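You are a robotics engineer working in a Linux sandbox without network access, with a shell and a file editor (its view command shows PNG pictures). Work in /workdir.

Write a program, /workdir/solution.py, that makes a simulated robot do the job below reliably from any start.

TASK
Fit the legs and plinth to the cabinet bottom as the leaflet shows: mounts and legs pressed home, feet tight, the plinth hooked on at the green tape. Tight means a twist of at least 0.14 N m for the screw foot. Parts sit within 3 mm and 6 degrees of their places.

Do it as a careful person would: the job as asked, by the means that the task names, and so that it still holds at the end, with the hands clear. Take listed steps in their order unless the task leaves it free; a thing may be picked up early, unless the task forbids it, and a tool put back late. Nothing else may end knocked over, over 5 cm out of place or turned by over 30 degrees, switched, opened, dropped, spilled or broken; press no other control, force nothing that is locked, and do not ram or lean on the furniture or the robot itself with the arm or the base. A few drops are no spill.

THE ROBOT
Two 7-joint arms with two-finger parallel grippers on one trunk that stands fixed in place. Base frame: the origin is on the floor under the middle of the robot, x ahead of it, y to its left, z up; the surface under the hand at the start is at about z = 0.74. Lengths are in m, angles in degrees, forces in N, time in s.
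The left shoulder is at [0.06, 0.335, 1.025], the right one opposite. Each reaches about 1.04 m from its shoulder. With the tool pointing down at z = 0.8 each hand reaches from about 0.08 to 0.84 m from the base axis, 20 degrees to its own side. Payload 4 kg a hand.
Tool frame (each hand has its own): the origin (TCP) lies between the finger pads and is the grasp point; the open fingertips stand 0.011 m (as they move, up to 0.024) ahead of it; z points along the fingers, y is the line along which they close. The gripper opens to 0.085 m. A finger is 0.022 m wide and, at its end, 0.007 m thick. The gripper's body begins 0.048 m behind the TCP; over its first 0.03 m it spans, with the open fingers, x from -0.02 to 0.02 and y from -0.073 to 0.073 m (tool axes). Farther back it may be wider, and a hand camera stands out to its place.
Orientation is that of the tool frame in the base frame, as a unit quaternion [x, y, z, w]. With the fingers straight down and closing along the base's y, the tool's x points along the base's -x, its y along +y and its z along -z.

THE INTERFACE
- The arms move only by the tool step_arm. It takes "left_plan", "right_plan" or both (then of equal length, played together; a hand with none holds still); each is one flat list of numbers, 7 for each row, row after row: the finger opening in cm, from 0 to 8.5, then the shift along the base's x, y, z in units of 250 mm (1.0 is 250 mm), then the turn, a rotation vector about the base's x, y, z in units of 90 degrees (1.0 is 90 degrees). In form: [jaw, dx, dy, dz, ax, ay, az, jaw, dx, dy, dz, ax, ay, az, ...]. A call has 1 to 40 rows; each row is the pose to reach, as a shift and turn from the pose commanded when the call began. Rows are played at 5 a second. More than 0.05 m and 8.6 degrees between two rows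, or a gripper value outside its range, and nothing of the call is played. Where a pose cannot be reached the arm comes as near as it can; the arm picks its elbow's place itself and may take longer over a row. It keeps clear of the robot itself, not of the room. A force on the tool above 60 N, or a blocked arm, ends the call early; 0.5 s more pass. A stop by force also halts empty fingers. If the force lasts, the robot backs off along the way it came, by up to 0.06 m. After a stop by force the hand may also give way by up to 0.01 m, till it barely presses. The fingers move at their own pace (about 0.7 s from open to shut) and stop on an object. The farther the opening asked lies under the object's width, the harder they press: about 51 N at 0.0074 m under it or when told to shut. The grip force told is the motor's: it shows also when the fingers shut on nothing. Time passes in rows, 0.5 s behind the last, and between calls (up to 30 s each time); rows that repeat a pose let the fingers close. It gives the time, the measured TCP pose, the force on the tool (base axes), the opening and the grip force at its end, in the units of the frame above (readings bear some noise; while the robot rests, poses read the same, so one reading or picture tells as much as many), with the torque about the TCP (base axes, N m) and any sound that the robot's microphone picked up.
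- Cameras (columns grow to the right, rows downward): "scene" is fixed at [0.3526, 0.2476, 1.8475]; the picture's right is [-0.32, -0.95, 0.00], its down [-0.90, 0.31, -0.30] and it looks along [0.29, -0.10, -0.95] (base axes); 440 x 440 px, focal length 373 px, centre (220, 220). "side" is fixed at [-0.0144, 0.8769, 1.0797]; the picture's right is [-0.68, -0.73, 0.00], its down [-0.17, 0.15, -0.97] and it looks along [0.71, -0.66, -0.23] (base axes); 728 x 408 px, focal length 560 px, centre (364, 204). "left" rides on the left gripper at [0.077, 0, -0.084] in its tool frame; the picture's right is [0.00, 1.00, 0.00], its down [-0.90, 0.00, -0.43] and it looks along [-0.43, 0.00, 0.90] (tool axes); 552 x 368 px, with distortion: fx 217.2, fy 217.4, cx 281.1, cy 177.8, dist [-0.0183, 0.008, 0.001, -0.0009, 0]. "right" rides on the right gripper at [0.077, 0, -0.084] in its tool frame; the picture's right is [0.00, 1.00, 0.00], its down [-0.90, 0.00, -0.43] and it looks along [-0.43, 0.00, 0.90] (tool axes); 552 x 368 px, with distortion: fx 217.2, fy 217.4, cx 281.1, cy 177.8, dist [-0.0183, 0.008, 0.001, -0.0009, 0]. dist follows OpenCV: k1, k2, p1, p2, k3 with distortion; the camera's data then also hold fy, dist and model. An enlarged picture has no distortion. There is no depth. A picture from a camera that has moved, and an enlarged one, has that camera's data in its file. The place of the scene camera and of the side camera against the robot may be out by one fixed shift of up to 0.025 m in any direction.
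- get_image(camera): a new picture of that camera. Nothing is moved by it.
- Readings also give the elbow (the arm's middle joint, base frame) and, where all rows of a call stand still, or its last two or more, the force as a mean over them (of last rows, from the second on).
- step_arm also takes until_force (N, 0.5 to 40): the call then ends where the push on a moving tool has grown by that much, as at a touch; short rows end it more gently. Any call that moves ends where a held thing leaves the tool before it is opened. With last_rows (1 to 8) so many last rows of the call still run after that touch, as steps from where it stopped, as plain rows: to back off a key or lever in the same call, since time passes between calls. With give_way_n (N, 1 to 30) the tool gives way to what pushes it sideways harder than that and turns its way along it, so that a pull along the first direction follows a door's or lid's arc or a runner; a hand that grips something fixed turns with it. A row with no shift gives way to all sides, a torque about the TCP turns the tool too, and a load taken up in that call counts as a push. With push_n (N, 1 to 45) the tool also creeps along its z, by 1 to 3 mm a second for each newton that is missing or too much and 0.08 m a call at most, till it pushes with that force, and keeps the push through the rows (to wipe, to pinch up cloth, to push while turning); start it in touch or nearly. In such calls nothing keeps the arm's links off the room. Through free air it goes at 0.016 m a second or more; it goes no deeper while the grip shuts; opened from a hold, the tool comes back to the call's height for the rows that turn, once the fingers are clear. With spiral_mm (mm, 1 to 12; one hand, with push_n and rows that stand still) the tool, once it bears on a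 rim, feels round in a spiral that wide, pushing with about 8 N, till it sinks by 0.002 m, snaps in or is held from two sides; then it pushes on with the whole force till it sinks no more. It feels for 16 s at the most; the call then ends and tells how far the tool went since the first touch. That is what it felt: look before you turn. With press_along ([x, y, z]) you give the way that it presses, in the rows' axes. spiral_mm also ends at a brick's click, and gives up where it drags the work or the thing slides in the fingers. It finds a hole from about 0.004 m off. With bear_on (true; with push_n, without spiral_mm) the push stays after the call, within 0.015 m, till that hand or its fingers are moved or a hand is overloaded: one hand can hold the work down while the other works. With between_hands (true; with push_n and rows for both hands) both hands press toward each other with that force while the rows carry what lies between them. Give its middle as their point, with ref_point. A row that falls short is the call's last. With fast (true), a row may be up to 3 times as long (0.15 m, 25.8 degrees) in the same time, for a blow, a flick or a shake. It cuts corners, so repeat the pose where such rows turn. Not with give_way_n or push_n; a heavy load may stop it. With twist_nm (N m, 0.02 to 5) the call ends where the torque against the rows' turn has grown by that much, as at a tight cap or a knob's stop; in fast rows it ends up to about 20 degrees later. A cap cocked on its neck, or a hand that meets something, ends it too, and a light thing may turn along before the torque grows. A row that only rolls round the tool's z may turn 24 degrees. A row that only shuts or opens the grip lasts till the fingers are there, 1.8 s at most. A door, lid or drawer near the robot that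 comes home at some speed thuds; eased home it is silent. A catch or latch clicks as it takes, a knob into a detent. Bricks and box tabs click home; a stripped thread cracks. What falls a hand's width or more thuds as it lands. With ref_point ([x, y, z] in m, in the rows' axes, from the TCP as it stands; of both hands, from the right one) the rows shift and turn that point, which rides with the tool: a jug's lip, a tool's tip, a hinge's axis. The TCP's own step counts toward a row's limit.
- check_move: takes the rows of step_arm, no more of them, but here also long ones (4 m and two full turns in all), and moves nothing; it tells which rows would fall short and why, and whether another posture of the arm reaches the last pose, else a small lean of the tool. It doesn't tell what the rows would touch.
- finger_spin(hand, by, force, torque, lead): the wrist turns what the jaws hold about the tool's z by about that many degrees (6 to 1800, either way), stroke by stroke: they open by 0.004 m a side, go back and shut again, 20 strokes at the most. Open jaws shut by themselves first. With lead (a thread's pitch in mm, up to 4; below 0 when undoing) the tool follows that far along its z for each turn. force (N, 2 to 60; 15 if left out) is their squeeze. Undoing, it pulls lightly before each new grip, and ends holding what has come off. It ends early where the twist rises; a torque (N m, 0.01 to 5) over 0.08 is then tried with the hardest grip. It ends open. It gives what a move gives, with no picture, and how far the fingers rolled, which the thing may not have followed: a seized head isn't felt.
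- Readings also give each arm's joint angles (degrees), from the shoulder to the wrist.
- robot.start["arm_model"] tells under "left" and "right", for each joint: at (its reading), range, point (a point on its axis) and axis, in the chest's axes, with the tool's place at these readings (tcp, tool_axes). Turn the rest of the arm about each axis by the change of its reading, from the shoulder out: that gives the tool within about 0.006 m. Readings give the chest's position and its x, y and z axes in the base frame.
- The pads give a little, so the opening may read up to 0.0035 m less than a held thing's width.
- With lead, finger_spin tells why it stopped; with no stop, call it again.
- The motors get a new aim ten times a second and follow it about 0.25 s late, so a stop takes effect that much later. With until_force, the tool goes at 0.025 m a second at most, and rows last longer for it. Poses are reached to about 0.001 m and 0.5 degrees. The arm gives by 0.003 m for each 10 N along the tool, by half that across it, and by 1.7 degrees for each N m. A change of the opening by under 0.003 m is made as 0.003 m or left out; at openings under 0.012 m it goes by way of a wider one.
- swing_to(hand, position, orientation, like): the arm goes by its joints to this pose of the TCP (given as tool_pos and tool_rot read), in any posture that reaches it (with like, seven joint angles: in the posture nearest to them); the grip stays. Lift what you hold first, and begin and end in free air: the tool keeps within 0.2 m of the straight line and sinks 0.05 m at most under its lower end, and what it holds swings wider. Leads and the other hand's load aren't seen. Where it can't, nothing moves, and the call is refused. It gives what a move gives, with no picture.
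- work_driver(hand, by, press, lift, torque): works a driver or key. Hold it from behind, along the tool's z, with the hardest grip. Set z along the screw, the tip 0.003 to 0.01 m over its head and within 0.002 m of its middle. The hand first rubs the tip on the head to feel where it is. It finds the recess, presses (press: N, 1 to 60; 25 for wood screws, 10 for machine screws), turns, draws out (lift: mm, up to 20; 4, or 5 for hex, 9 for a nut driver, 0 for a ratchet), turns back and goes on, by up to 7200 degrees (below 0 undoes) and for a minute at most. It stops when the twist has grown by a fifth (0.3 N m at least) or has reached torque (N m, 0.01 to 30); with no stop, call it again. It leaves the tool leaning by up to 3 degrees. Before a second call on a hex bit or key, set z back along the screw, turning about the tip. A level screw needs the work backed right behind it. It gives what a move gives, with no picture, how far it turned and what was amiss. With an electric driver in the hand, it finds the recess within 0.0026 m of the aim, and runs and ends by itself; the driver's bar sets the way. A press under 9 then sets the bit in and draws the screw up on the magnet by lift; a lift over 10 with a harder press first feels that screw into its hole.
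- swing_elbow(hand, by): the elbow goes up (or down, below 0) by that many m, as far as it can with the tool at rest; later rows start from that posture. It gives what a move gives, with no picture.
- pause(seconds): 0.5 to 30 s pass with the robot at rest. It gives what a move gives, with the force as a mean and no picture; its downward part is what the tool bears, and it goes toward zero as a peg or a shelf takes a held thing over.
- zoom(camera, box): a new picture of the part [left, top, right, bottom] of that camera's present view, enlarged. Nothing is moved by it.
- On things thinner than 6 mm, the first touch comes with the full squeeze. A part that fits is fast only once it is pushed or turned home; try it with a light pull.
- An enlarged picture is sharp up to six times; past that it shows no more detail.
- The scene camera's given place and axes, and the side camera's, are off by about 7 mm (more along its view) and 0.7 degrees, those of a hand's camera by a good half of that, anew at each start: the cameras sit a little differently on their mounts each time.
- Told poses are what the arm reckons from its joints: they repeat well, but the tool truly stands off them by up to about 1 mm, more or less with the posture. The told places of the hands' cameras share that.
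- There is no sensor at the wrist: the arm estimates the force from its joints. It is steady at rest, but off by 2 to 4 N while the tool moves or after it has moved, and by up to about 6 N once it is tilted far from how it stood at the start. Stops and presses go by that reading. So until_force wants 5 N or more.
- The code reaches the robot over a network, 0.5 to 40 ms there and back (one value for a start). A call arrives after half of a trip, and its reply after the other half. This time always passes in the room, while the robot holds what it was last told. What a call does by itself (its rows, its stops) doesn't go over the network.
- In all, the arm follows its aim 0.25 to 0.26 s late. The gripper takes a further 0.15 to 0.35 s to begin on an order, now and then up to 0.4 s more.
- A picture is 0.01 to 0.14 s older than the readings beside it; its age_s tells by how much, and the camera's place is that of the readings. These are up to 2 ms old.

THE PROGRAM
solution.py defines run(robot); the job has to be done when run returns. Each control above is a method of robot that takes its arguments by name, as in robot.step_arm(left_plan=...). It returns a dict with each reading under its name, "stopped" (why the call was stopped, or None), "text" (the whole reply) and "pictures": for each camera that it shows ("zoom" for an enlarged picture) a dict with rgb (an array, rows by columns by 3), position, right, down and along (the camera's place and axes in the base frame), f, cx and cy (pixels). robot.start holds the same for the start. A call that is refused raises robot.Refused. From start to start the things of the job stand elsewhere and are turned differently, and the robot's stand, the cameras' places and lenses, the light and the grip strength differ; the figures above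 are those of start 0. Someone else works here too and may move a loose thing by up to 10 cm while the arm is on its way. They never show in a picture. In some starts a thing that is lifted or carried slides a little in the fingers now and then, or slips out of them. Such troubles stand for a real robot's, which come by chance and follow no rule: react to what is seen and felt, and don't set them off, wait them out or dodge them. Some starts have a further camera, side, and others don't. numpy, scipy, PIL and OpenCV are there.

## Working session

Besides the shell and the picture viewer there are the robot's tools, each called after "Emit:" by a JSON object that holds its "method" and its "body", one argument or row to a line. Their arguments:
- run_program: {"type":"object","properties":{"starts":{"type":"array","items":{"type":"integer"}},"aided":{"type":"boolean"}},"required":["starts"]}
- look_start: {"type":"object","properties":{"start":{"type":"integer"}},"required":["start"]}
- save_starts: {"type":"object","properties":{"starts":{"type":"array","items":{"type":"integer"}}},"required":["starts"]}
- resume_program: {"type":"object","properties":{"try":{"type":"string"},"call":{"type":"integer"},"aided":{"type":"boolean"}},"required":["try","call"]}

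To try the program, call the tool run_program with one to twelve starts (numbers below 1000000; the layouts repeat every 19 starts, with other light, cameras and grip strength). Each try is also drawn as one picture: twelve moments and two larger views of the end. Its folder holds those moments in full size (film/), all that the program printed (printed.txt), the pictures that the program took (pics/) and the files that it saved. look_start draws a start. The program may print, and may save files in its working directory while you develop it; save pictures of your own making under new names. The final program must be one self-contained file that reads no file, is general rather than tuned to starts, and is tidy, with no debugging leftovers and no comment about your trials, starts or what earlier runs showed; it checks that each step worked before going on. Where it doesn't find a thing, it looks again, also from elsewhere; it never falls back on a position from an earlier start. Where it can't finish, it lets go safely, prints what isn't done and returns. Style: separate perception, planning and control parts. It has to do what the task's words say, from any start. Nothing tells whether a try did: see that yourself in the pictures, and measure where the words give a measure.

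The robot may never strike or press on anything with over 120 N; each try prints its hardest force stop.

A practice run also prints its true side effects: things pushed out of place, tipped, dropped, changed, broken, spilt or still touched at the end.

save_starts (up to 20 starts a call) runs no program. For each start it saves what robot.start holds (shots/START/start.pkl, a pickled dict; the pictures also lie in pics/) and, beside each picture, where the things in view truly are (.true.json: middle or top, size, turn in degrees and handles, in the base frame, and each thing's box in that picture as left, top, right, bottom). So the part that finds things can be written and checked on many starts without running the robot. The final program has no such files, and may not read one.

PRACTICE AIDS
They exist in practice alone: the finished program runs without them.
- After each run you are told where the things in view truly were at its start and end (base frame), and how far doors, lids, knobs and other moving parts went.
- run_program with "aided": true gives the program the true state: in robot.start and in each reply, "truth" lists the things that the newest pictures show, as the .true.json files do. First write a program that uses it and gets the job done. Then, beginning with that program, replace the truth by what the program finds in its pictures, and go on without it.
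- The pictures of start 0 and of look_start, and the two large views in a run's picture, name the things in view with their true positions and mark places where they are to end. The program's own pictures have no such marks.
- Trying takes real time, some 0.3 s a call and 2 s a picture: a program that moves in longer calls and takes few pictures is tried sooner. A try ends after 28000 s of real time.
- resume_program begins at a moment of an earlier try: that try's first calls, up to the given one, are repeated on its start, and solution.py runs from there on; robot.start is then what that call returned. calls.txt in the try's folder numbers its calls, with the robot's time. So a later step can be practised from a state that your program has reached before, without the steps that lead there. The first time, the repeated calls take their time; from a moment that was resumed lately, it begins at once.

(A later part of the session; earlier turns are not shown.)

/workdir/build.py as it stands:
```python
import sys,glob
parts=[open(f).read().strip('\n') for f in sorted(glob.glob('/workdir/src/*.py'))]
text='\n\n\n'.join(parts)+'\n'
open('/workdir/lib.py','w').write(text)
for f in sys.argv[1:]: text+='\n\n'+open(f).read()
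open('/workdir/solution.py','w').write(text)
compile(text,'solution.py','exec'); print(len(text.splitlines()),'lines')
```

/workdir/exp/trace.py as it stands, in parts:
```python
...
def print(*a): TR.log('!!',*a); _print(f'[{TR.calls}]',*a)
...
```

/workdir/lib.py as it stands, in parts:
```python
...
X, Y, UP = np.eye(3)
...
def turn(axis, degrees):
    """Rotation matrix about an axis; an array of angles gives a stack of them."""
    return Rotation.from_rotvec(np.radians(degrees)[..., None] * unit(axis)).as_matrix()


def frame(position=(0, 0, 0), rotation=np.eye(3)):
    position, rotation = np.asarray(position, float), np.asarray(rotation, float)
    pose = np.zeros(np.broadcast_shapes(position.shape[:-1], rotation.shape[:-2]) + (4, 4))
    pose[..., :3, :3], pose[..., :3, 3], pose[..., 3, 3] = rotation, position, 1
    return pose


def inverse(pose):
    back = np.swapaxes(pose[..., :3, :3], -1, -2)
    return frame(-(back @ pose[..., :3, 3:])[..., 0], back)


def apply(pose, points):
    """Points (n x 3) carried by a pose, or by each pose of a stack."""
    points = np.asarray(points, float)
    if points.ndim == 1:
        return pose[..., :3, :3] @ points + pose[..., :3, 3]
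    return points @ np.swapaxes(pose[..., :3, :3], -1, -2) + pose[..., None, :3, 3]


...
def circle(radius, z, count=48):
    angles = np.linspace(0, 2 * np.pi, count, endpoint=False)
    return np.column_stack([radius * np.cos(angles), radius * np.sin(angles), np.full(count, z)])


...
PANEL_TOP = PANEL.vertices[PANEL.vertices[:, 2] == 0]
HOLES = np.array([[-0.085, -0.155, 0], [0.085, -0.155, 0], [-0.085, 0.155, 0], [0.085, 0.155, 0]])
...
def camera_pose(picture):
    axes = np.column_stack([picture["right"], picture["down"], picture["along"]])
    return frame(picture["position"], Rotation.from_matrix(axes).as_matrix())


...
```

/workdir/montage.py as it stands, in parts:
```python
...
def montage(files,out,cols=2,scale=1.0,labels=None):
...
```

```bash
cd /workdir && sed -n 1900,2261p solution.py
```

```text
        return found is not None

    def locate(self, hand, part):
        """Measure a loose part anew from where the hand is; False if it lies so oddly that the hand went round it."""
        view = self.close_view(hand, part)
        found = refind(view, part, self.bench.panel)
        filled = match(view, part.kind, part.pose)[0] if part.kind in COLOUR else 0
        if not found and part.circled and filled > (0.85 if part.circled == 1 else 0.4):
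            return True
        odd = (not found or found.support < 0.9 and not part.circled) and filled > 0.3
        if odd and self.look_round(part):
            return False
        if not found:
            self.bench.forget(part)
            raise Trouble(f"the {part.kind.name} is not where it was")
        part.studied &= found.is_like(part)
        part.pose, part.circled = found.pose, max(part.circled, int(odd))
        return not odd

    def study(self, part):
        """Look closely at the plinth's ends, or at a leg to turn its pose so that z points to the threaded end."""
        if part.kind is PLINTH:
            for hand in itertools.islice(self.looks(apply(part.pose, BOARD.high[2] * UP), 0.3), 1):
                self.locate(hand, part)
        elif part.kind is LEG:
            part.pose = self.read_leg(part)
        part.studied = True

    def read_leg(self, leg):
        for hand in self.looks(leg.middle, 0.2, leg.pose[:3, 2]):
            if not self.locate(hand, leg):
                continue
            ways, clarity = (leg.pose, reversed_leg(leg.pose)), []
            for pose in ways:
                view = hand.view(apply(pose, circle(0.016, LEG.solids[0].top - THREAD_LENGTH)), 0.012)
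                hide_parts(view, [part for part in self.bench.parts(without=leg) if screens(part, view, leg)])
                clarity.append(seam_clarity(view, pose))
            if max(clarity) > max(4.5, 2 * min(clarity)):
                return ways[np.argmax(clarity)]
        raise Trouble("the leg's threaded end is not made out")

    def fetch(self, part, goal):
        """Get a part into a hand in a grasp that suits its goal, putting it down in between if need be."""
        for _ in range(7):
            if not part.studied:
                self.study(part)
            try:
                move = plan_move(self.bench, self.arms, part, goal)
            except Trouble:
                self.drag(part)
                raise
            hand = self.approach(move)
            if self.take(hand, part, move):
                if move.final:
                    return hand
                part = self.put_down(hand, move.destination)
        raise Trouble(f"no grasp of the {part.kind.name} suits its place")

    def drag(self, part):
        """Draw a part that cannot be taken where it lies toward free room, under the shut fingers."""
        bench, shift = self.bench, plan_drag(self.bench, part)
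        if shift is not None:
            top = np.append(part.middle[:2], part.vertices[:, 2].max())
            index, tool = plan_press(self.arms, top, 0, bench.things(part), shift)
            hand = self.use(index)
            hand.open_to(0)
            hand.travel(bench, shifted(tool, 0.03 * UP), [tool, shifted(tool, shift)])
            hand.feel(shifted(tool, -0.025 * UP), 6, 0.003)
            hand.wipe(shift)
            hand.move(shifted(hand.pose, 0.05 * UP), step=0.012)

    def approach(self, move):
        """Bring the open hand of a move near to where it is to grip."""
        hand = self.use(move.arm)
        hand.open_to(move.width + jaw_play(self.bench, move.pick[None], move.width)[0])
        hand.travel(self.bench, backed(move.pick, STANDOFF), [move.pick, shifted(move.pick, 0.05 * UP)])
        return hand

    def take(self, hand, part, move):
        """Look at a part from close by, grip and lift it; False if it lies so that the move must be planned anew."""
        believed = part.pose
        if not self.locate(hand, part):
            return False
        if not part.studied:
            self.find_panel_again()
            return False
        pick = part.pose @ inverse(believed) @ move.pick
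        cost = reaching(hand.arm, pick[None], 0.04, crowding(self.bench, pick[None], move.width, part))[0]
        if cost > move.cost + 1 and not np.all(np.less(offset(pick, move.pick), (0.001, 1))):
            return False
        self.grip(hand, part, pick, move.width)
        hand.move(shifted(hand.pose, 0.04 * UP), step=0.012)
        return True

    def grip(self, hand, part, pick, width):
        hand.close_in(pick)
        hand.grip(width)
        self.bench.loose.remove(part)
        hand.load = Load(part.kind, inverse(hand.pose) @ part.pose, width, part.pose)

    def check_load(self, hand):
        """See how the part sits in the fingers, as it may have slid; if it hangs lower, the hand rises by as much."""
        load, believed = hand.load, hand.held
        view = hand.view(believed.vertices)
        hide_others(view, self.bench.parts(), believed, 0.001)
        grasp = find_held(view, load.kind, load.grasp)
        if grasp is not None:
            load.grasp = grasp
        sag = believed.vertices[:, 2].min() - hand.held.vertices[:, 2].min()
        if sag > 0.008:
            hand.move(shifted(hand.pose, sag * UP), step=0.012)

    def sight(self, hand, hole):
        """Correct the panel's place on a close view of one hole or what stands in it; False if that is not seen."""
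        view = hand.view(self.bench.station(hole), 0.025)
        hide_parts(view, [hand.held] if hand.load else [])
        return self.bench.sight(view, hole)

    def find_panel_again(self):
        self.park()
        self.bench.panel = find_panel(self.scene.overview(), self.bench.panel[2, 3], [self.bench.panel])

    def inspect(self, kind, hole):
        """See how a part sits that should be on the panel; one that is not seen and can come off counts as lost."""
        bench = self.bench
        aim = apply(bench.seat(kind, hole), SLOT if kind is CLIP else kind.vertices[:, 2].max() * UP)
        for hand in itertools.islice(self.looks(aim, 0.27), 3):
            self.sight(hand, hole)
            target = Part(kind, bench.seat(kind, hole))
            view = hand.view(target.vertices, 0.035)
            others = [bench.part_at(*place) for place in bench.fitted
                      if place != (kind, hole) and (kind is not CLIP or place[0] is not MOUNT)]
            hide_others(view, bench.loose + others, target, 0.001)
            pose = find_seated(view, kind, target.pose)
            if pose is not None:
                return bench.record(kind, hole, pose)
        if kind is not CLIP or (FOOT, hole) not in bench.fitted:
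            del bench.fitted[kind, hole]
        raise Trouble(f"the {kind.name} is not seen on its place")

    def let_go(self, hand):
        width = hand.load.width
        hand.open_to(width + max(jaw_play(self.bench, hand.pose[None], width)[0], min(JAW_PLAYS)))
        hand.move(backed(hand.pose, STANDOFF), step=0.012)

    def put_down(self, hand, destination):
        """Set the load down until it is felt to bear; returns it as a loose part."""
        load = hand.load
        tool = plan_release(self.bench, hand.arm, load, destination, 0.04)[1]
        destination = tool @ load.grasp
        hand.travel(self.bench, shifted(tool, 0.04 * UP), [tool, backed(tool, STANDOFF)])
        self.check_load(hand)
        tool = destination @ inverse(load.grasp)
        hand.move(shifted(tool, 0.03 * UP), shifted(tool, 0.01 * UP), step=0.012)
        hand.feel(shifted(tool, -0.003 * UP), 6, 0.0015)
        self.bench.loose.append(Part(load.kind, settled(load.kind, destination), studied=True))
        self.let_go(hand)
        return self.bench.loose[-1]

    def recover(self):
        """After a trouble: put down what is held and draw back."""
        for hand in self.hands:
            with contextlib.suppress(Trouble):
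                if hand.holds():
                    self.set_aside(hand)
            with contextlib.suppress(Trouble):
                if hand.holds():
                    hand.feel(shifted(hand.pose, -0.19 * UP), 6)
            if not hand.is_at(hand.home):
                with contextlib.suppress(Trouble):
                    hand.open_to(max(hand.jaw, hand.width + min(JAW_PLAYS)))
                    hand.feel(backed(hand.pose, 0.05), 15)

    def set_aside(self, hand):
        load = hand.load
        places = staging_poses(self.bench, Part(load.kind, load.origin)) + [load.origin]
        costs = [plan_release(self.bench, hand.arm, load, place, 0.04)[0] for place in places]
        if np.isfinite(min(costs)):
            self.put_down(hand, places[np.argmin(costs)])


class Assembly(Workplace):
    """The steps of the leaflet."""

    def fit(self, kind, hole, attempt):
        """Bring one part to its hole and make it fast; a further attempt goes on from where the last one got."""
        if (kind, hole) in self.bench.fitted:
            self.find_panel_again()
            self.inspect(kind, hole)
        elif self.put_on(kind, hole, attempt):
            return
        {MOUNT: self.press_home, LEG: self.press_home, CLIP: self.set_right, FOOT: self.screw_tight,
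         PLINTH: self.set_right}[kind](kind, hole)

    def put_on(self, kind, hole, attempt):
        """Fetch a part and leave it in its place; returns whether it was heard to snap home there."""
        bench = self.bench
        self.survey(kind)
        if kind is PLINTH and attempt < ATTEMPTS - 2:
            for place in [place for place in bench.fitted if place[0] is CLIP]:
                self.set_right(*place)
        parts = rank_parts(bench, self.arms, kind, bench.seat(kind, hole))
        if not parts:
            raise Trouble(f"no {kind.name} is found")
        hand = self.fetch(parts[attempt // 2 % len(parts)], bench.seat(kind, hole))
        try:
            self.hook_on(hand, hole) if kind is PLINTH else self.enter(hand, hole)
            if kind in (MOUNT, LEG) and not hand.snapped:
                hand.press()
        except Trouble:
            if not hand.holds() and np.hypot(*(hand.held.pose - bench.seat(kind, hole))[:2, 3]) < 0.025:
                bench.record(kind, hole)
            raise
        bench.record(kind, hole, shifted(bench.seat(kind, hole), (kind is FOOT) * THREAD_TURNS * THREAD_PITCH * UP))
        snapped = hand.snapped and kind in (MOUNT, LEG)
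        self.let_go(hand)
        return snapped

    def line_up(self, hand, hole):
        """Look at the load and at its place from close by; returns the tool pose that would seat it."""
        bench, load = self.bench, hand.load
        entry = ENTRY[load.kind] * UP
        for again in (True, False):
            cost, tool = plan_release(bench, hand.arm, load, bench.seat(load.kind, hole), entry[2] + 0.01)
            if not np.isfinite(cost):
                raise Trouble(f"the {load.kind.name} cannot be fitted as it is held")
            seat = inverse(bench.panel) @ tool @ load.grasp
            hover = plan_hover(bench, hand.arm, load, tool, bench.station(hole), hole)
            hand.travel(bench, hover, [shifted(tool, entry + 0.025 * UP), tool, backed(tool, STANDOFF)])
            self.check_load(hand)
            if self.sight(hand, hole) or not again:
                return bench.panel @ seat @ inverse(load.grasp)
            self.find_panel_again()

    def enter(self, hand, hole):
        """Feel the load into its hole, or onto its leg, as far as it goes with a light push."""
        kind = hand.load.kind
        for radius in (3, 5, 5):
            tool = self.line_up(hand, hole)
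            above, mouth = (shifted(tool, (ENTRY[kind] + height) * UP) for height in (0.025, 0.005))
            hand.move(above, mouth, step=0.012)
            height, goal = np.inf, tool[2, 3] + ENTERED[kind]
            while hand.pose[2, 3] < height - 0.003:
                height = hand.pose[2, 3]
                hand.feel(shifted(hand.pose, (goal - 0.005 - height) * UP), 7, 0.003)
                if hand.pose[2, 3] > goal and not hand.snapped:
                    hand.seek(radius)
                if hand.pose[2, 3] < goal or hand.snapped:
                    return
            hand.move(shifted(hand.pose, (above[2, 3] - hand.pose[2, 3]) * UP), step=0.008)
        raise Trouble(f"the {kind.name} does not go on")

    def hook_on(self, hand, hole):
        """Lower the plinth's tongues into the clips' slots."""
        for _ in range(2):
            tool = self.line_up(hand, hole)
            outward, mouth = -self.bench.panel[:3, 1], shifted(tool, (ENTRY[PLINTH] + 0.008) * UP)
            hand.move(shifted(mouth, 0.012 * outward + 0.02 * UP), shifted(mouth, 0.012 * outward), step=0.012)
            for shift in (0, 0.0015, -0.0015, 0.003, -0.003):
                hand.feel(shifted(mouth, shift * outward), 8, 0.003)
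                hand.feel(shifted(tool, shift * outward - 0.004 * UP), 8, 0.002)
                if hand.pose[2, 3] < tool[2, 3] + ENTERED[PLINTH]:
                    return
                hand.move(shifted(mouth, shift * outward), step=0.008)
            hand.move(shifted(mouth, 0.03 * outward), step=0.008)
        raise Trouble("the plinth's tongues do not find the slots")

    def press_home(self, kind, hole):
        """Press on top of a mount or leg with the fingertips, until it snaps or is felt to be down."""
        opening, top = {MOUNT: 0.031, LEG: 0.012}[kind], kind.vertices[:, 2].max()
        index, tool = plan_press(self.arms, apply(self.bench.seat(kind, hole), top * UP), opening,
                                 self.bench.things(but_hole=hole))
        hand = self.use(index)
        hand.open_to(opening)
        hand.travel(self.bench, shifted(tool, 0.04 * UP), [tool])
        if hand.feel(shifted(tool, -0.006 * UP), 7, 0.003) > 0.001:
            hand.press()
        height = hand.pose[2, 3] - tool[2, 3]
        hand.move(shifted(tool, 0.05 * UP), step=0.012)
        if not hand.snapped and not -0.004 < height < 0.0015:
            raise Trouble(f"the {kind.name} does not go home")
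        self.bench.record(kind, hole)

    def set_right(self, kind, hole):
        """See that a clip's slot faces outward, or that the plinth stands in its place; if not, correct it."""
        bench = self.bench
        for _ in range(6):
            self.inspect(kind, hole)
            part, seat = bench.part_at(kind, hole), bench.seat(kind, hole)
            shift, angle = (part.pose - seat)[:3, 3], offset(part.pose, seat)[1]
            if angle < 4.5 and np.hypot(*shift[:2]) < 0.002 and shift[2] < 0.004:
                return
            goal = blend(part.pose, seat, [40 / max(angle, 40)])[0]
            with bench.loosened(kind, hole) as part:
                move = plan_move(bench, self.arms, part, goal, direct=True)
                hand = self.approach(move)
                self.grip(hand, part, move.pick, move.width)
                hand.feel(shifted(goal @ inverse(hand.load.grasp), 0.0005 * UP), 12, 0.001)
                self.let_go(hand)
        raise Trouble(f"the {kind.name} does not stay in its place")

    def screw_tight(self, kind, hole):
        """Turn a foot clockwise, stroke by stroke, until the twist stops it again and again at the same angle.

        If some of the thread should still be left then, a last short stroke is made with more twist.
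        """
        bench, width = self.bench, kind.holds[0].width
        for index, tools in plan_strokes(bench, self.arms, hole)[:4]:
            hand = self.use(index)
            hand.open_to(width + max(JAW_PLAYS))
            with contextlib.suppress(Trouble):
                hand.travel(bench, backed(tools[0], STANDOFF), tools[::3])
                break
        else:
            raise Trouble("the foot cannot be reached to turn it")
        tools = inverse(bench.part_at(kind, hole).pose) @ tools
        self.sight(hand, hole)
        foot, panel, stalls = bench.part_at(kind, hole).pose, bench.panel, []
        left = (foot[2, 3] - bench.seat(kind, hole)[2, 3]) / THREAD_PITCH * 360
        hand.close_in(foot @ tools[0])
        for _ in range(60):
            angle, stopped = hand.twist(foot @ tools, width, TIGHT, max(left, 0) + 14)
            foot, left = shifted(foot, -angle / 360 * THREAD_PITCH * UP), left - angle
            stalls = stalls[-2:] + [angle] if stopped else []
            tight = len(stalls) == 3 and sum(stalls) < 5
            if tight or left < -25:
                break
        if tight and left > 3:
            hand.twist(foot @ tools, width, FIRM, min(left, 14) + 2)
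        hand.move(backed(hand.pose, STANDOFF), step=0.012)
        if not tight:
            self.find_panel_again()
            if offset(bench.panel, panel)[1] < 8:
                raise Trouble("the foot does not get tight")
        bench.record(kind, hole)

    def persist(self, step):
        """Try a step again, after a fresh look, as long as there is hope."""
        for attempt in range(ATTEMPTS):
            try:
                return step(attempt)
            except Trouble as trouble:
                print(f"Trouble: {trouble}.")
                self.recover()
        raise Trouble("it does not work out")

    def work(self):
        todo = [(kind, hole) for kind, holes in STEPS for hole in holes]
        try:
            self.persist(lambda attempt: self.calibrate())
            while todo:
                self.persist(functools.partial(self.fit, *todo[0]))
                todo.pop(0)
        except Trouble:
            print("Not done: " + "; ".join(kind.name if kind is PLINTH else f"{kind.name} at the {HOLE_NAMES[hole]}"
                                           for kind, hole in todo))
        with contextlib.suppress(Trouble):
            self.park()


def run(robot):
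    Assembly(robot).work()
```

```bash
cd /workdir; cp solution.py solution_033.py; ls runs/033_start107/film; ls runs/033_start107/pics | wc -l; ls runs/033_start107/pics | head -20; awk '$2>500 && $2<790' runs/033_start107/calls.txt | awk '{printf "%s:%s:%s ", $1,$2,substr($4,1,5)} END{print ""}'; cat exp/probe.py | head -60; cat dbg.sh; cat exp/trace.py | head -150
```

```text
00_0s.png
01_58s.png
02_98s.png
03_167s.png
04_234s.png
05_376s.png
06_522s.png
07_763s.png
08_895s.png
09_1106s.png
10_1292s.png
11_1518s.png
416
000_left.json
000_left.png
000_right.json
000_right.png
000_scene.json
000_scene.png
000_side.json
000_side.png
005_zoom.json
005_zoom.png
006_zoom.json
006_zoom.png
007_zoom.json
007_zoom.png
008_zoom.json
008_zoom.png
009_zoom.json
009_zoom.png
017_zoom.json
017_zoom.png
359:500.7:step_ 360:501.6:step_ 361:501.6:check 362:504.8:step_ 363:510.4:swing 364:510.5:zoom 365:510.5:zoom 366:510.5:zoom 367:510.5:zoom 368:510.6:zoom 369:513.0:step_ 370:513.0:check 371:516.7:step_ 372:517.8:step_ 373:517.8:zoom 374:518.0:zoom 375:518.0:zoom 376:521.9:step_ 377:522.0:check 378:525.6:step_ 379:526.8:step_ 380:526.8:zoom 381:527.8:step_ 382:530.6:step_ 383:532.4:step_ 384:533.7:step_ 385:533.7:check 386:537.5:step_ 387:539.0:step_ 388:539.0:zoom 389:540.1:step_ 390:542.8:step_ 391:544.1:step_ 392:545.8:step_ 393:547.0:step_ 394:547.0:check 395:549.4:step_ 396:549.4:zoom 397:550.2:step_ 398:552.9:step_ 399:554.4:step_ 400:555.7:step_ 401:555.9:check 402:559.5:step_ 403:561.3:step_ 404:561.3:zoom 405:561.3:zoom 406:561.4:check 407:564.0:step_ 408:569.1:swing 409:569.1:zoom 410:569.1:zoom 411:569.1:zoom 412:569.1:zoom 413:569.2:zoom 414:569.6:check 415:573.5:step_ 416:575.3:step_ 417:575.3:zoom 418:575.5:zoom 419:576.6:step_ 420:578.5:step_ 421:581.4:step_ 422:582.3:step_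 423:583.9:step_ 424:585.7:step_ 425:586.6:step_ 426:586.6:check 427:588.7:step_ 428:592.7:swing 429:592.8:zoom 430:592.8:zoom 431:592.8:zoom 432:592.8:zoom 433:592.8:zoom 434:595.0:step_ 435:595.1:check 436:598.8:step_ 437:601.8:step_ 438:601.9:zoom 439:602.7:step_ 440:605.4:step_ 441:606.7:step_ 442:608.1:step_ 443:608.3:check 444:612.0:step_ 445:612.9:step_ 446:612.9:zoom 447:613.0:zoom 448:614.5:step_ 449:622.0:step_ 450:623.1:step_ 451:624.8:step_ 452:624.9:check 453:628.0:step_ 454:639.3:swing 455:640.6:step_ 456:640.7:check 457:644.4:step_ 458:647.5:step_ 459:647.5:zoom 460:647.5:zoom 461:647.7:check 462:650.8:step_ 463:654.7:swing 464:654.8:zoom 465:654.8:zoom 466:654.8:zoom 467:654.8:zoom 468:654.9:zoom 469:657.2:step_ 470:657.3:check 471:661.7:step_ 472:665.6:step_ 473:665.6:zoom 474:666.5:step_ 475:669.0:step_ 476:670.3:step_ 477:671.6:step_ 478:671.7:check 479:675.4:step_ 480:676.5:step_ 481:676.5:zoom 482:676.5:zoom 483:678.5:step_ 484:686.0:step_ 485:687.7:step_ 486:689.6:step_ 487:690.9:step_ 488:690.9:check 489:693.6:step_ 490:693.6:zoom 491:693.6:zoom 492:693.8:check 493:695.7:step_ 494:708.6:swing 495:708.6:zoom 496:708.6:zoom 497:708.6:zoom 498:708.6:zoom 499:708.7:zoom 500:711.3:step_ 501:711.3:check 502:715.0:step_ 503:718.7:step_ 504:720.2:step_ 505:720.2:zoom 506:721.1:step_ 507:723.8:step_ 508:725.8:step_ 509:727.1:step_ 510:727.3:check 511:731.0:step_ 512:731.7:step_ 513:731.7:zoom 514:731.7:zoom 515:733.8:step_ 516:735.5:step_ 517:736.6:step_ 518:738.3:step_ 519:739.1:step_ 520:739.1:check 521:742.2:step_ 522:742.2:zoom 523:743.1:step_ 524:745.9:step_ 525:747.8:step_ 526:751.5:step_ 527:752.8:step_ 528:756.7:step_ 529:758.5:step_ 530:763.4:step_ 531:764.7:step_ 532:768.4:step_ 533:770.2:step_ 534:775.9:step_ 535:777.6:step_ 536:781.3:step_ 537:783.1:step_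 538:788.8:step_ 
def run(robot):
    readings=dict(robot.start); log=[]
    def show(tag,r):
        T=r.get('truth') or []
        P=[t for t in T if 'panel' in t['name']]
        print(tag,r.get('clock'),[(t['centre'],t['yaw']) for t in P],np.round(np.array(r.get('right_tool_pos',[0,0,0]))*1e3,1),r.get('right_wrist_force'),r.get('right_width'))
    r=robot.get_image(camera='scene'); show('begin',{**readings,**r})
    hand=Hand.__new__(Hand); hand.robot,hand.name,hand.readings=robot,'right',readings
    hand.jaw,hand.load,hand.snapped=0.0724,None,False
    f=hand._call
    def g(tool,**k):
        r=f(tool,**k); show(tool,r); return r
    hand._call=g
    foot=frame([0.5657,0.0025,0.9065]); R=hand.pose[:3,:3]
    tools=frame([0,0,0],turn(UP,-7.5*np.arange(17))@R)
    for i in range(3):
        a,s=hand.twist(foot@tools,0.0564,0.27,1000); foot=shifted(foot,-a/360*.003*UP)
#!/bin/bash
# usage: dbg.sh [stop_after|-] [state.pkl]
cd /workdir; : > exp/_opt.py
[ -n "$1" ] && [ "$1" != "-" ] && echo "STOP_AFTER=$1" >> exp/_opt.py
[ -n "$2" ] && python3 -c "import base64,sys;print('RESUME=%r'%base64.b64encode(open('$2','rb').read()).decode())" >> exp/_opt.py
[ -f exp/_extra.py ] && cat exp/_extra.py >> exp/_opt.py
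python3 build.py exp/trace.py exp/_opt.py
# ---------------- development tracing ----------------
import pickle, time, traceback, os
np.set_printoptions(precision=1,suppress=True,linewidth=220)
_print=print
def print(*a): TR.log('!!',*a); _print(f'[{TR.calls}]',*a)
class TR:
    job=None; robot=None; n=0; calls=0; truth=[]; last=None; depth=0; clock=0
    @staticmethod
    def log(*a):
        with open('log.txt','a') as f: _print(f'[{TR.calls:4d} {TR.clock:6.1f}]',*a,file=f)
class Spy:
    def __init__(s,robot): s._r=robot; s.start=robot.start; s.Refused=robot.Refused
    def __getattr__(s,name):
        f=getattr(s._r,name)
        def g(**k):
            TR.calls+=1
            r=f(**k); TR.clock=r.get('clock',TR.clock)
            if r.get('truth') and name=='zoom': TR.truth=r['truth']
            if name=='step_arm' and 'truth' in r and r['truth']: TR.truth=r['truth']
            if name=='zoom': TR.last=r['pictures']['zoom']
            if name=='check_move':
                if 'fall short' in r['text']: TR.log('   check:',r['text'][:170].replace('\n',' '))
                return r
            h=k.get('hand') or ('left' if 'left_plan' in k else 'right')
            if name!='zoom':
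                with open('joints.txt','a') as jf: _print(TR.calls,f'{TR.clock:.1f}',name,h[0],len(k.get(h+'_plan',()))//7,np.array(r[h+'_tool_pos'])*1e3,r[h+'_tool_rot'],r[h+'_joint angles'],r[h+'_width'],r[h+'_wrist_force'],r[h+'_ft_torque'],' '.join(l for l in r['text'].split('\n') if not l.startswith(('left_','right_','chest','clock')))[:200],file=jf)
            heard=[l for l in r['text'].split('\n') if l.startswith('heard') or 'went since' in l]
            opts={a:b for a,b in k.items() if 'plan' not in a and a not in('press_along','position','orientation','like')}
            if name!='zoom' and (r['stopped'] or heard or name!='step_arm' or 'push_n' in k or 'out of reach' in r['text']) and not (name=='swing_to' and not r['stopped']):
                TR.log('  ',name[:5],h[0],opts,np.array(r[h+'_tool_pos'])*1e3,'F',r[h+'_wrist_force'],'M',r[h+'_ft_torque'],'w',r[h+'_width'],'|',(r['stopped'] or '')[8:130],'|',' '.join(heard),('SHORT',r[h+'_joint angles']) if 'out of reach' in r['text'] else '')
            return r
        return g
NAMES={'mount':'leg mount','leg':'cabinet leg','foot':'screw foot','clip':'plinth clip','plinth':'plinth board'}
def versus(kind,pose):
    T=[t for t in TR.truth if t['name']==NAMES[kind.name]]
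    if not T: return ''
    c=apply(pose,kind.middle+{CLIP:[0.0098,0,0],PLINTH:[0,0.005,0]}.get(kind,[0,0,0]))
    t=min(T,key=lambda t:np.linalg.norm(np.array(t['centre'])-c))
    ax=pose[:3,2]; yaw=heading(pose[:3,0]) if kind is CLIP else heading(pose[:3,0])-90 if kind is PLINTH else heading(ax)
    return f"err {(c-t['centre'])*1e3} tilt {angle_between(ax,UP):.1f}/{t.get('tilt')} yaw {yaw:.1f}/{t.get('yaw')}"
def shot(tag,view,shapes):
    im=np.clip(view.colours,0,255).astype(np.uint8).copy(); im[view.hidden>0,1]=np.maximum(im[view.hidden>0,1],80)
    for (pieces,pose),col in zip(shapes,itertools.chain([(255,255,0),(255,0,0)] if len(shapes)==2 else [],itertools.repeat((255,0,0)))):
        if pose is None: continue
        for p in np.clip(view.project(apply(pose,outline(view,pieces,pose,200)[0])),-9,9999): cv2.circle(im,(int(round(p[0])),int(round(p[1]))),0,col,-1)
    cv2.imwrite(f'v{TR.calls:04d}_{tag}.jpg',im[...,::-1],[cv2.IMWRITE_JPEG_QUALITY,92])
def keep(tag,view,**k):
    d=dict(k,rgb=np.clip(view.colours,0,255).astype(np.uint8),hidden=np.packbits(view.hidden>0),pose=view.pose,told=view.told,focal=view.focal,centre=view.centre,truth=TR.truth)
    pickle.dump(d,open(f'k{TR.calls:04d}_{tag}.pkl','wb'))
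def wrap(owner,name,after=None,before=None):
    f=owner[name] if isinstance(owner,dict) else getattr(owner,name)
    def g(*a,**k):
        c=before(*a,**k) if before else None
        r=f(*a,**k)
        if after: after(r,c,*a,**k)
        return r
    if isinstance(owner,dict): owner[name]=g
    else: setattr(owner,name,g)
G=globals()
def a_refind(r,c,view,part,panel):
    TR.log(' refind',part.kind.name,None if r is None else f'sup {r.support:.2f} moved {(r.middle-part.middle)*1e3} '+versus(part.kind,r.pose))
    shot('refind',view,[(part.kind.pieces,part.pose),(part.kind.pieces,r and r.pose)]); keep('refind',view,kind=part.kind.name,believed=part.pose,panel=panel)
wrap(G,'refind',a_refind)
def a_held(r,c,view,kind,grasp):
    tool=view.told@inverse(CAMERA_IN_TOOL)
    TR.log(' held',kind.name,None if r is None else f'shift {(apply(r,kind.middle)-apply(grasp,kind.middle))*1e3} turn {rotation_vector(r[:3,:3]@grasp[:3,:3].T)} '+versus(kind,tool@r),'| before',versus(kind,tool@grasp))
    shot('held',view,[(kind.pieces,tool@grasp),(kind.pieces,None if r is None else tool@r)]); keep('held',view,kind=kind.name,believed=grasp)
wrap(G,'find_held',a_held)
def a_sight(r,c,b,view,hole):
    TR.log(' sight',hole,r,(b.panel[:3,3]-c[:3,3])*1e3,panel_err(b.panel))
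    pieces=[apply(b.fitted[k,hole],p) for k in (MOUNT,LEG,FOOT) if (k,hole) in b.fitted for p in k.pieces] or [HOLES[hole]+circle(HOLE_RADIUS,0)]
    shot('sight',view,[(pieces,c),(pieces,b.panel if r else None)]); keep('sight',view,pieces=pieces,believed=c,hole=hole)
wrap(Bench,'sight',a_sight,lambda b,view,hole:b.panel)
def panel_err(P):
    T=[t for t in TR.truth if 'panel' in t['name']]
    return f"panel err {(P[:3,3]-[0,0,0.009]-T[0]['centre'])*1e3} yaw {heading(P[:3,0]):.2f}/{T[0]['yaw']+90}" if T else f'panel {P[:3,3]*1e3} {heading(P[:3,0]):.2f}'
def a_survey(r,c,b,view):
    TR.log('survey',panel_err(b.panel),'loose',' '.join(p.kind.name[0] for p in b.loose),'missing',[b.missing(k) for k in KINDS],'leaflet',b.leaflet is not None,'rack',b.rack is not None)
    view.hidden[:]=0
    shot('survey',view,[(p.kind.pieces,p.pose) for p in b.parts()]+[([LEAFLET_FACE],b.leaflet)]+[([PANEL_TOP],b.panel)]*3)
wrap(Bench,'survey',a_survey,lambda b,view:keep('survey',view,state=bstate(b)) if len(b.fitted)%3==0 else None)
def a_gather(r,c,b,view,*a):
    if view.width<700: TR.log(' search',[p.kind.name+' '+versus(p.kind,p.pose) for p in b.loose[c:]]); shot('search',view,[(p.kind.pieces,p.pose) for p in b.loose[c:]]+[([PANEL_TOP],None)]*3)
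wrap(Bench,'gather',a_gather,lambda b,view,*a:(view.width<700 and keep('search',view,state=bstate(b),table=b.table.span),len(b.loose))[1])
wrap(G,'seam_clarity',lambda r,c,view,pose:(TR.log(f' seam {r:.1f}',versus(LEG,pose)),shot('seam',view,[(LEG.pieces,pose)])))
wrap(G,'plan_move',lambda m,c,b,arms,part,goal,**k:TR.log(' plan',part.kind.name,part.middle*1e3,'LR'[m.arm],f'cost {m.cost:.1f} lean {angle_between(m.pick[:3,2],-UP):.0f} w {m.width} final {m.final} cpu {time.process_time()-c:.1f}'),lambda *a,**k:time.process_time())
wrap(G,'calibrate',lambda r,c,views,panel,*a:TR.log(' calib',len(views),r[0][:3,3]*1e3,rotation_vector(r[0][:3,:3])*10,len(a[2]) if len(a)>2 else '',panel_err(r[1])))
def foot_yaw(h):
    T=[t for t in TR.truth if t['name']=='screw foot']; P=[t for t in TR.truth if t['name']=='cabinet leg']
    if not T: return None
    near=lambda T:min(T,key=lambda t:np.linalg.norm(np.array(t['centre'])[:2]-h.pose[:2,3]))
    t=near(T); return t['yaw']-(near(P)['yaw'] if P else 0),t['centre'][2]
def a_twist(r,c,h,s,w,t,left):
    left-=14
    y=foot_yaw(h); txt=''
    if y and c:
        d=wrapped(c[0]-y[0]-r[0])+r[0]; TR.spun+=d; txt=f'true {d:.0f} total {TR.spun:.0f} z {y[1]}'
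    if r[1] or left<130: TR.log(f'   twisted {r[0]:.1f} of {left:.0f}',r[1],txt,'FIRM'*(t>.3))
wrap(Hand,'twist',a_twist,lambda h,*a:foot_yaw(h))
wrap(Assembly,'screw_tight',before=lambda *a:setattr(TR,'spun',0))
def a_seated(r,c,view,kind,seat):
    TR.log(' seated',kind.name,None if r is None else f'off {(r[:3,3]-seat[:3,3])*1e3} turn {rotation_vector(r[:3,:3]@seat[:3,:3].T)[2]:.1f} '+versus(kind,r))
    shot('seated',view,[(kind.pieces,seat),(kind.pieces,r)]); keep('seated',view,kind=kind.name,believed=seat)
wrap(G,'find_seated',a_seated)
def bstate(b): return dict(panel=b.panel,fitted={(k.name,h):v for (k,h),v in b.fitted.items()},loose=[(p.kind.name,p.pose) for p in b.loose],rack=b.rack,stand=b.stand,leaflet=b.leaflet,doubts=b.doubts)
def state(job):
    return dict(bstate(job.bench),cams=[(c.first|{'rgb':np.zeros(np.shape(c.first['rgb'])[:2]+(0,))},c.correction,c.balance) for c in (job.hands[0].camera,job.hands[1].camera,job.scene)],calls=TR.calls,overlooked=job.overlooked)
def b_fit(job,kind,hole,attempt):
    TR.log(f'=== {kind.name} {hole} attempt {attempt}'); pickle.dump(state(job),open(f'state{TR.calls:04d}.pkl','wb'))
wrap(Assembly,'fit',before=b_fit)
def travel(h,b,end,onward=(),f=Hand.travel):
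    try: f(h,b,end,onward)
    except Trouble:
        pickle.dump(dict(state=bstate(b),hand=h.name,joints=h.joints,pose=h.pose,end=end,onward=list(onward),spheres=h.spheres()),open(f'k{TR.calls:04d}_travel.pkl','wb')); raise
Hand.travel=travel
RESUME=None; STOP_AFTER=None
def run(robot):
    global STEPS
    spy=Spy(robot); K={k.name:k for k in KINDS}
    if STOP_AFTER is not None: STEPS=STEPS[:STOP_AFTER]
    if RESUME:
        import base64
        s=pickle.loads(base64.b64decode(RESUME)); TR.calls=s['calls']
        G['colour_balance']=lambda p:None
        spy.start=dict(robot.start,pictures={n:c[0] for n,c in zip(('left','right','scene'),s['cams'])})
    job=TR.job=Assembly(spy)
    if RESUME:
        for c,(_,c.correction,c.balance) in zip((job.hands[0].camera,job.hands[1].camera,job.scene),s['cams']): pass
        b=job.bench=Bench(s['panel']); b.fitted={(K[k],h):v for (k,h),v in s['fitted'].items()}; b.loose=[Part(K[k],p) for k,p in s['loose']]
        b.rack,b.stand,b.leaflet,b.doubts,job.overlooked=s['rack'],s['stand'],s['leaflet'],s['doubts'],s['overlooked']
        job.calibrate=lambda:None
        for h in job.hands: h.jaw=min(h.width,0.085)
        STEPS=[(k,[h for h in hs if (k,h) not in b.fitted]) for k,hs in STEPS]
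    try: job.work()
    except Exception: print(traceback.format_exc())
    TR.log('END')
    if TR.truth and job.bench:
        job.scene.picture(job.scene.size/2,1); T=[t for t in TR.truth if 'panel' in t['name']][0]
        P=frame([*T['centre'][:2],.758],turn(UP,T['yaw']+90))
        M=np.array([t['centre'] for t in TR.truth if t['name'] in('leg mount','cabinet leg')]).reshape(-1,3); H=apply(P,HOLES); num=den=0
        for m in M:
            i=np.linalg.norm((H-m)[:,:2],axis=1).argmin()
            if np.linalg.norm((H[i]-m)[:2])<.008: a=(H[i]-P[:3,3])[:2]; b=(m-P[:3,3])[:2]; num+=a[0]*b[1]-a[1]*b[0]; den+=a@b
        if den: P=turned(P,turn(UP,np.degrees(num/den)),P[:3,3])
        TR.log('FINAL panel',P[:3,3]*1e3,f'{heading(P[:3,0]):.2f}')
        for (k,h) in job.bench.fitted: TR.log('FINAL',k.name,h,versus(k,P@frame(HOLES[h])@SEATS[k]))
def a_tumbled(r,c,views,part,panel):
    TR.log(' TUMBLED',part.kind.name,len(views),None if r is None else f'sup {r.support:.2f} moved {(r.middle-part.middle)*1e3} '+versus(part.kind,r.pose),f'cpu {time.process_time()-c:.1f}')
    for i,view in enumerate(views):
        shot(f'tumbled{i}',view,[(part.kind.pieces,part.pose),(part.kind.pieces,r and r.pose)]); keep(f'tumbled{i}',view,kind=part.kind.name,believed=part.pose,panel=panel)
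```

```bash
cd /workdir && ls runs/033_start107/pics/*.png | sed 's/.*\///; s/_zoom.png//' | tr '\n' ' '; cat montage.py; python3 - <<'EOF'
import json,glob
for f in sorted(glob.glob('runs/033_start107/pics/*_zoom.json')):
    j=json.load(open(f))
    n=int(f.split('/')[-1].split('_')[0])
    if 340<n<560: print(n,[round(x,2) for x in j['position']],round(j['f']))
EOF
```

```text
000_left.png 000_right.png 000_scene.png 000_side.png 005 006 007 008 009 017 020 024 027 031 042 045 049 052 056 061 062 063 064 065 066 067 068 069 070 077 087 088 101 102 103 104 105 111 116 121 127 136 137 150 151 152 153 154 160 169 170 182 183 184 185 186 192 200 201 213 214 215 216 217 221 227 231 235 239 240 241 247 248 249 253 254 255 259 260 261 269 270 271 272 273 278 279 280 285 293 294 306 307 308 309 310 316 317 318 324 333 334 346 347 348 349 350 355 356 357 361 370 384 392 393 405 406 407 408 409 414 415 416 422 430 438 447 448 452 453 454 455 456 460 461 473 474 475 476 477 482 491 492 505 506 510 511 512 513 514 519 527 528 537 538 542 543 544 545 546 552 561 562 570 637 638 639 640 641 647 655 656 664 726 727 728 729 730 735 743 744 753 822 823 824 825 826 831 839 840 853 926 927 928 929 930 935 936 941 942 947 951 958 959 968 969 983 984 import sys
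from PIL import Image, ImageDraw
def montage(files,out,cols=2,scale=1.0,labels=None):
    ims=[Image.open(f).convert('RGB') if isinstance(f,str) else Image.fromarray(f) for f in files]
    ims=[i.resize((int(i.width*scale),int(i.height*scale)),Image.LANCZOS) for i in ims]
    w=max(i.width for i in ims);h=max(i.height for i in ims)
    rows=(len(ims)+cols-1)//cols
    M=Image.new('RGB',(w*cols,h*rows))
    d=ImageDraw.Draw(M)
    for k,i in enumerate(ims):
        M.paste(i,((k%cols)*w,(k//cols)*h))
        lab=labels[k] if labels else (files[k][-28:] if isinstance(files[k],str) else str(k))
        d.text(((k%cols)*w+3,(k//cols)*h+3),lab,fill=(255,255,0))
    M.save(out)
if __name__=='__main__':
    montage(sys.argv[4:],sys.argv[1],int(sys.argv[2]),float(sys.argv[3]))
346 [0.11, 0.35, 2.12] 952
347 [0.11, 0.35, 2.12] 952
348 [0.11, 0.35, 2.12] 952
349 [0.11, 0.35, 2.12] 952
350 [0.11, 0.35, 2.12] 476
355 [0.57, 0.61, 0.96] 572
356 [0.57, 0.61, 0.96] 1239
357 [0.57, 0.61, 0.96] 1230
361 [0.63, 0.66, 0.92] 379
370 [0.66, 0.14, 0.91] 292
384 [0.66, 0.15, 0.95] 377
392 [0.63, -0.11, 0.89] 305
393 [0.63, -0.11, 0.89] 584
405 [0.11, 0.35, 2.12] 952
406 [0.11, 0.35, 2.12] 952
407 [0.11, 0.35, 2.12] 952
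408 [0.11, 0.35, 2.12] 952
409 [0.11, 0.35, 2.12] 476
414 [0.68, 0.63, 0.96] 490
415 [0.68, 0.63, 0.96] 1296
416 [0.68, 0.63, 0.96] 1298
422 [0.65, 0.56, 0.92] 373
430 [0.73, 0.21, 0.91] 284
438 [0.59, 0.21, 0.95] 364
447 [0.61, 0.43, 0.89] 286
448 [0.61, 0.43, 0.89] 542
452 [0.11, 0.35, 2.12] 952
453 [0.11, 0.35, 2.12] 952
454 [0.11, 0.35, 2.12] 952
455 [0.11, 0.35, 2.12] 952
456 [0.11, 0.35, 2.12] 476
460 [0.56, 0.4, 0.89] 287
461 [0.56, 0.4, 0.89] 573
473 [0.11, 0.35, 2.12] 952
474 [0.11, 0.35, 2.12] 952
475 [0.11, 0.35, 2.12] 952
476 [0.11, 0.35, 2.12] 952
477 [0.11, 0.35, 2.12] 476
482 [0.36, 0.12, 0.82] 796
491 [0.7, 0.17, 0.94] 814
492 [0.7, 0.17, 0.94] 374
505 [0.74, -0.0, 1.07] 788
506 [0.74, -0.0, 1.07] 875
510 [0.11, 0.35, 2.12] 952
511 [0.11, 0.35, 2.12] 952
512 [0.11, 0.35, 2.12] 952
513 [0.11, 0.35, 2.12] 952
514 [0.11, 0.35, 2.12] 476
519 [0.6, -0.15, 0.93] 623
527 [0.59, -0.06, 1.05] 468
528 [0.59, -0.06, 1.05] 723
537 [0.56, -0.03, 1.07] 757
538 [0.56, -0.03, 1.07] 716
542 [0.11, 0.35, 2.12] 952
543 [0.11, 0.35, 2.12] 952
544 [0.11, 0.35, 2.12] 952
545 [0.11, 0.35, 2.12] 952
546 [0.11, 0.35, 2.12] 476
552 [0.56, -0.23, 0.94] 586
```

```bash
cd /workdir && P=runs/033_start107/pics; python3 montage.py view/a.jpg 4 0.75 $P/350_zoom.png $P/409_zoom.png $P/456_zoom.png $P/477_zoom.png $P/514_zoom.png $P/546_zoom.png $P/641_zoom.png $P/730_zoom.png; python3 montage.py view/b.jpg 3 0.7 $P/482_zoom.png $P/491_zoom.png $P/492_zoom.png $P/505_zoom.png $P/506_zoom.png $P/519_zoom.png $P/527_zoom.png $P/528_zoom.png $P/537_zoom.png
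```

```text
(no output)
```

View /workdir/view/a.jpg

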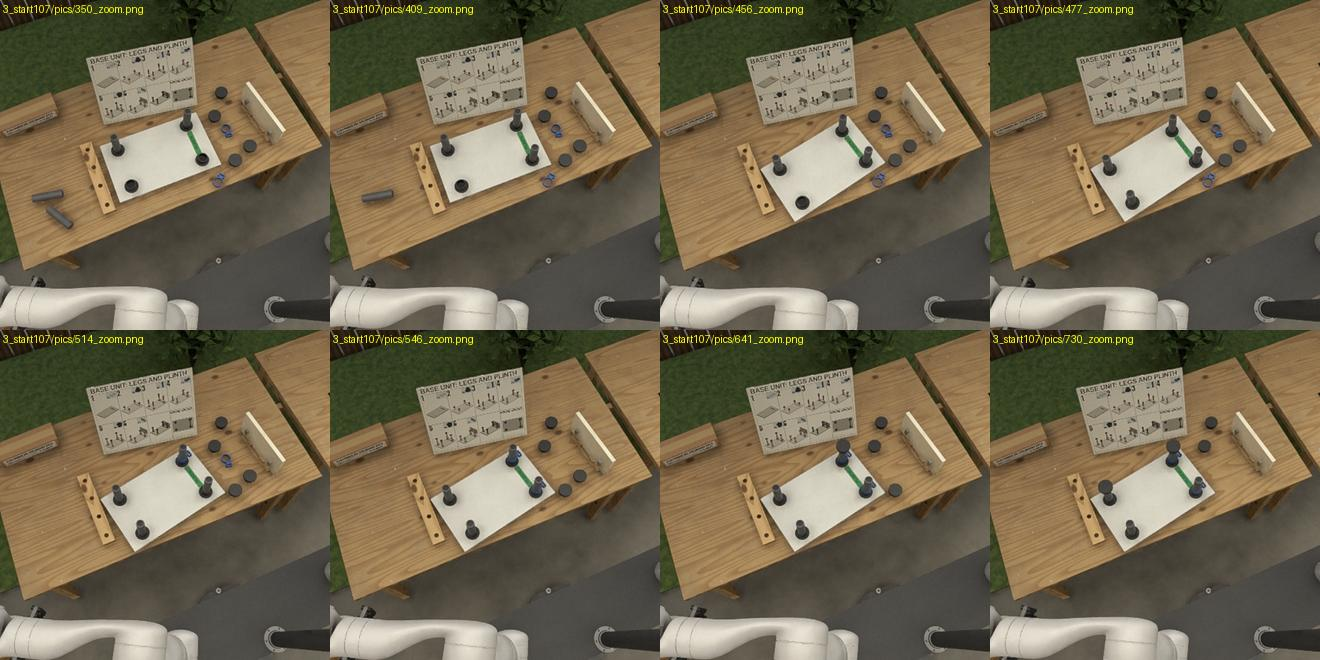

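```bash
cd /workdir && P=runs/033_start107/pics; python3 montage.py view/b.jpg 3 0.8 $P/370_zoom.png $P/384_zoom.png $P/392_zoom.png $P/422_zoom.png $P/430_zoom.png $P/438_zoom.png $P/447_zoom.png $P/448_zoom.png $P/460_zoom.png
```

```text
(no output)
```

View /workdir/view/b.jpg

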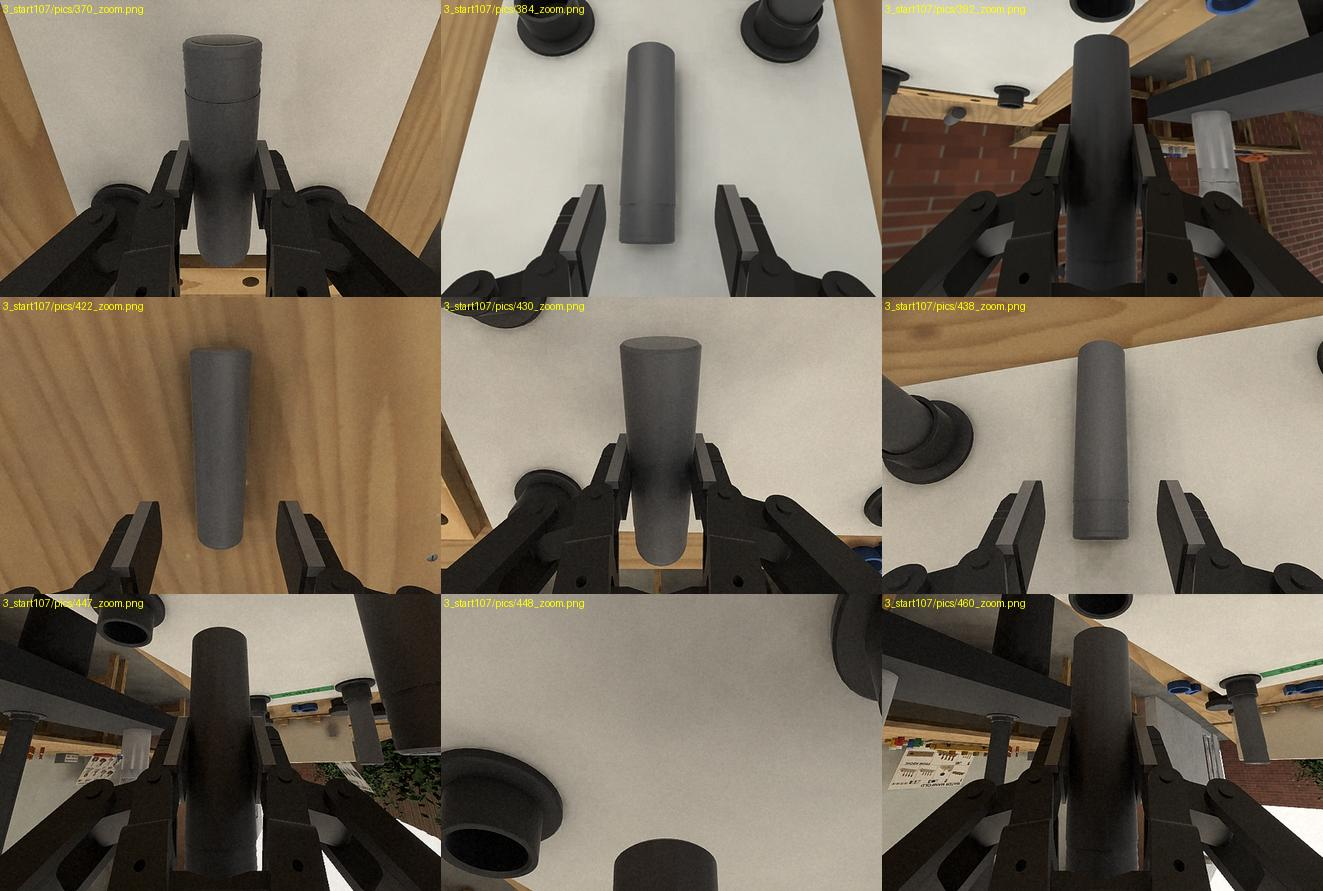

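```bash
cd /workdir && cat > proj.py <<'EOF'
import json,sys,cv2,numpy as np
from lib import *
run=sys.argv[1]; poses=[frame([x,y,.758],turn(UP,a+90)) for x,y,a in eval(sys.argv[2])]
out=[]
for n in sys.argv[3:]:
    j=json.load(open(f'runs/{run}/pics/{n}_zoom.json')); im=cv2.imread(f'runs/{run}/pics/{n}_zoom.png')
    C=inverse(camera_pose(j))
    for P,col in zip(poses,[(0,255,255),(0,0,255),(255,0,0)]):
        pts=[np.linspace(a,b,400) for a,b in zip(PANEL_TOP[[0,1,3,2]],PANEL_TOP[[1,3,2,0]])]+[h+circle(.029,.004,200) for h in HOLES]
        L=apply(C@P,np.vstack(pts)); L=L[L[:,2]>.02]
        for p in L[:,:2]/L[:,2:]*j['f']+[j['cx'],j['cy']]:
            if abs(p).max()<3000: cv2.circle(im,(int(p[0]),int(p[1])),1,col,-1)
    cv2.imwrite(f'/tmp/p{n}.png',im); out.append(f'/tmp/p{n}.png')
from montage import montage
montage(out,'view/a.jpg',2,1.0)
EOF
python3 proj.py 033_start107 "[(.654,.154,-92),(.606,.161,-79.4)]" 384 430 438 447
```

```text
(no output)
```

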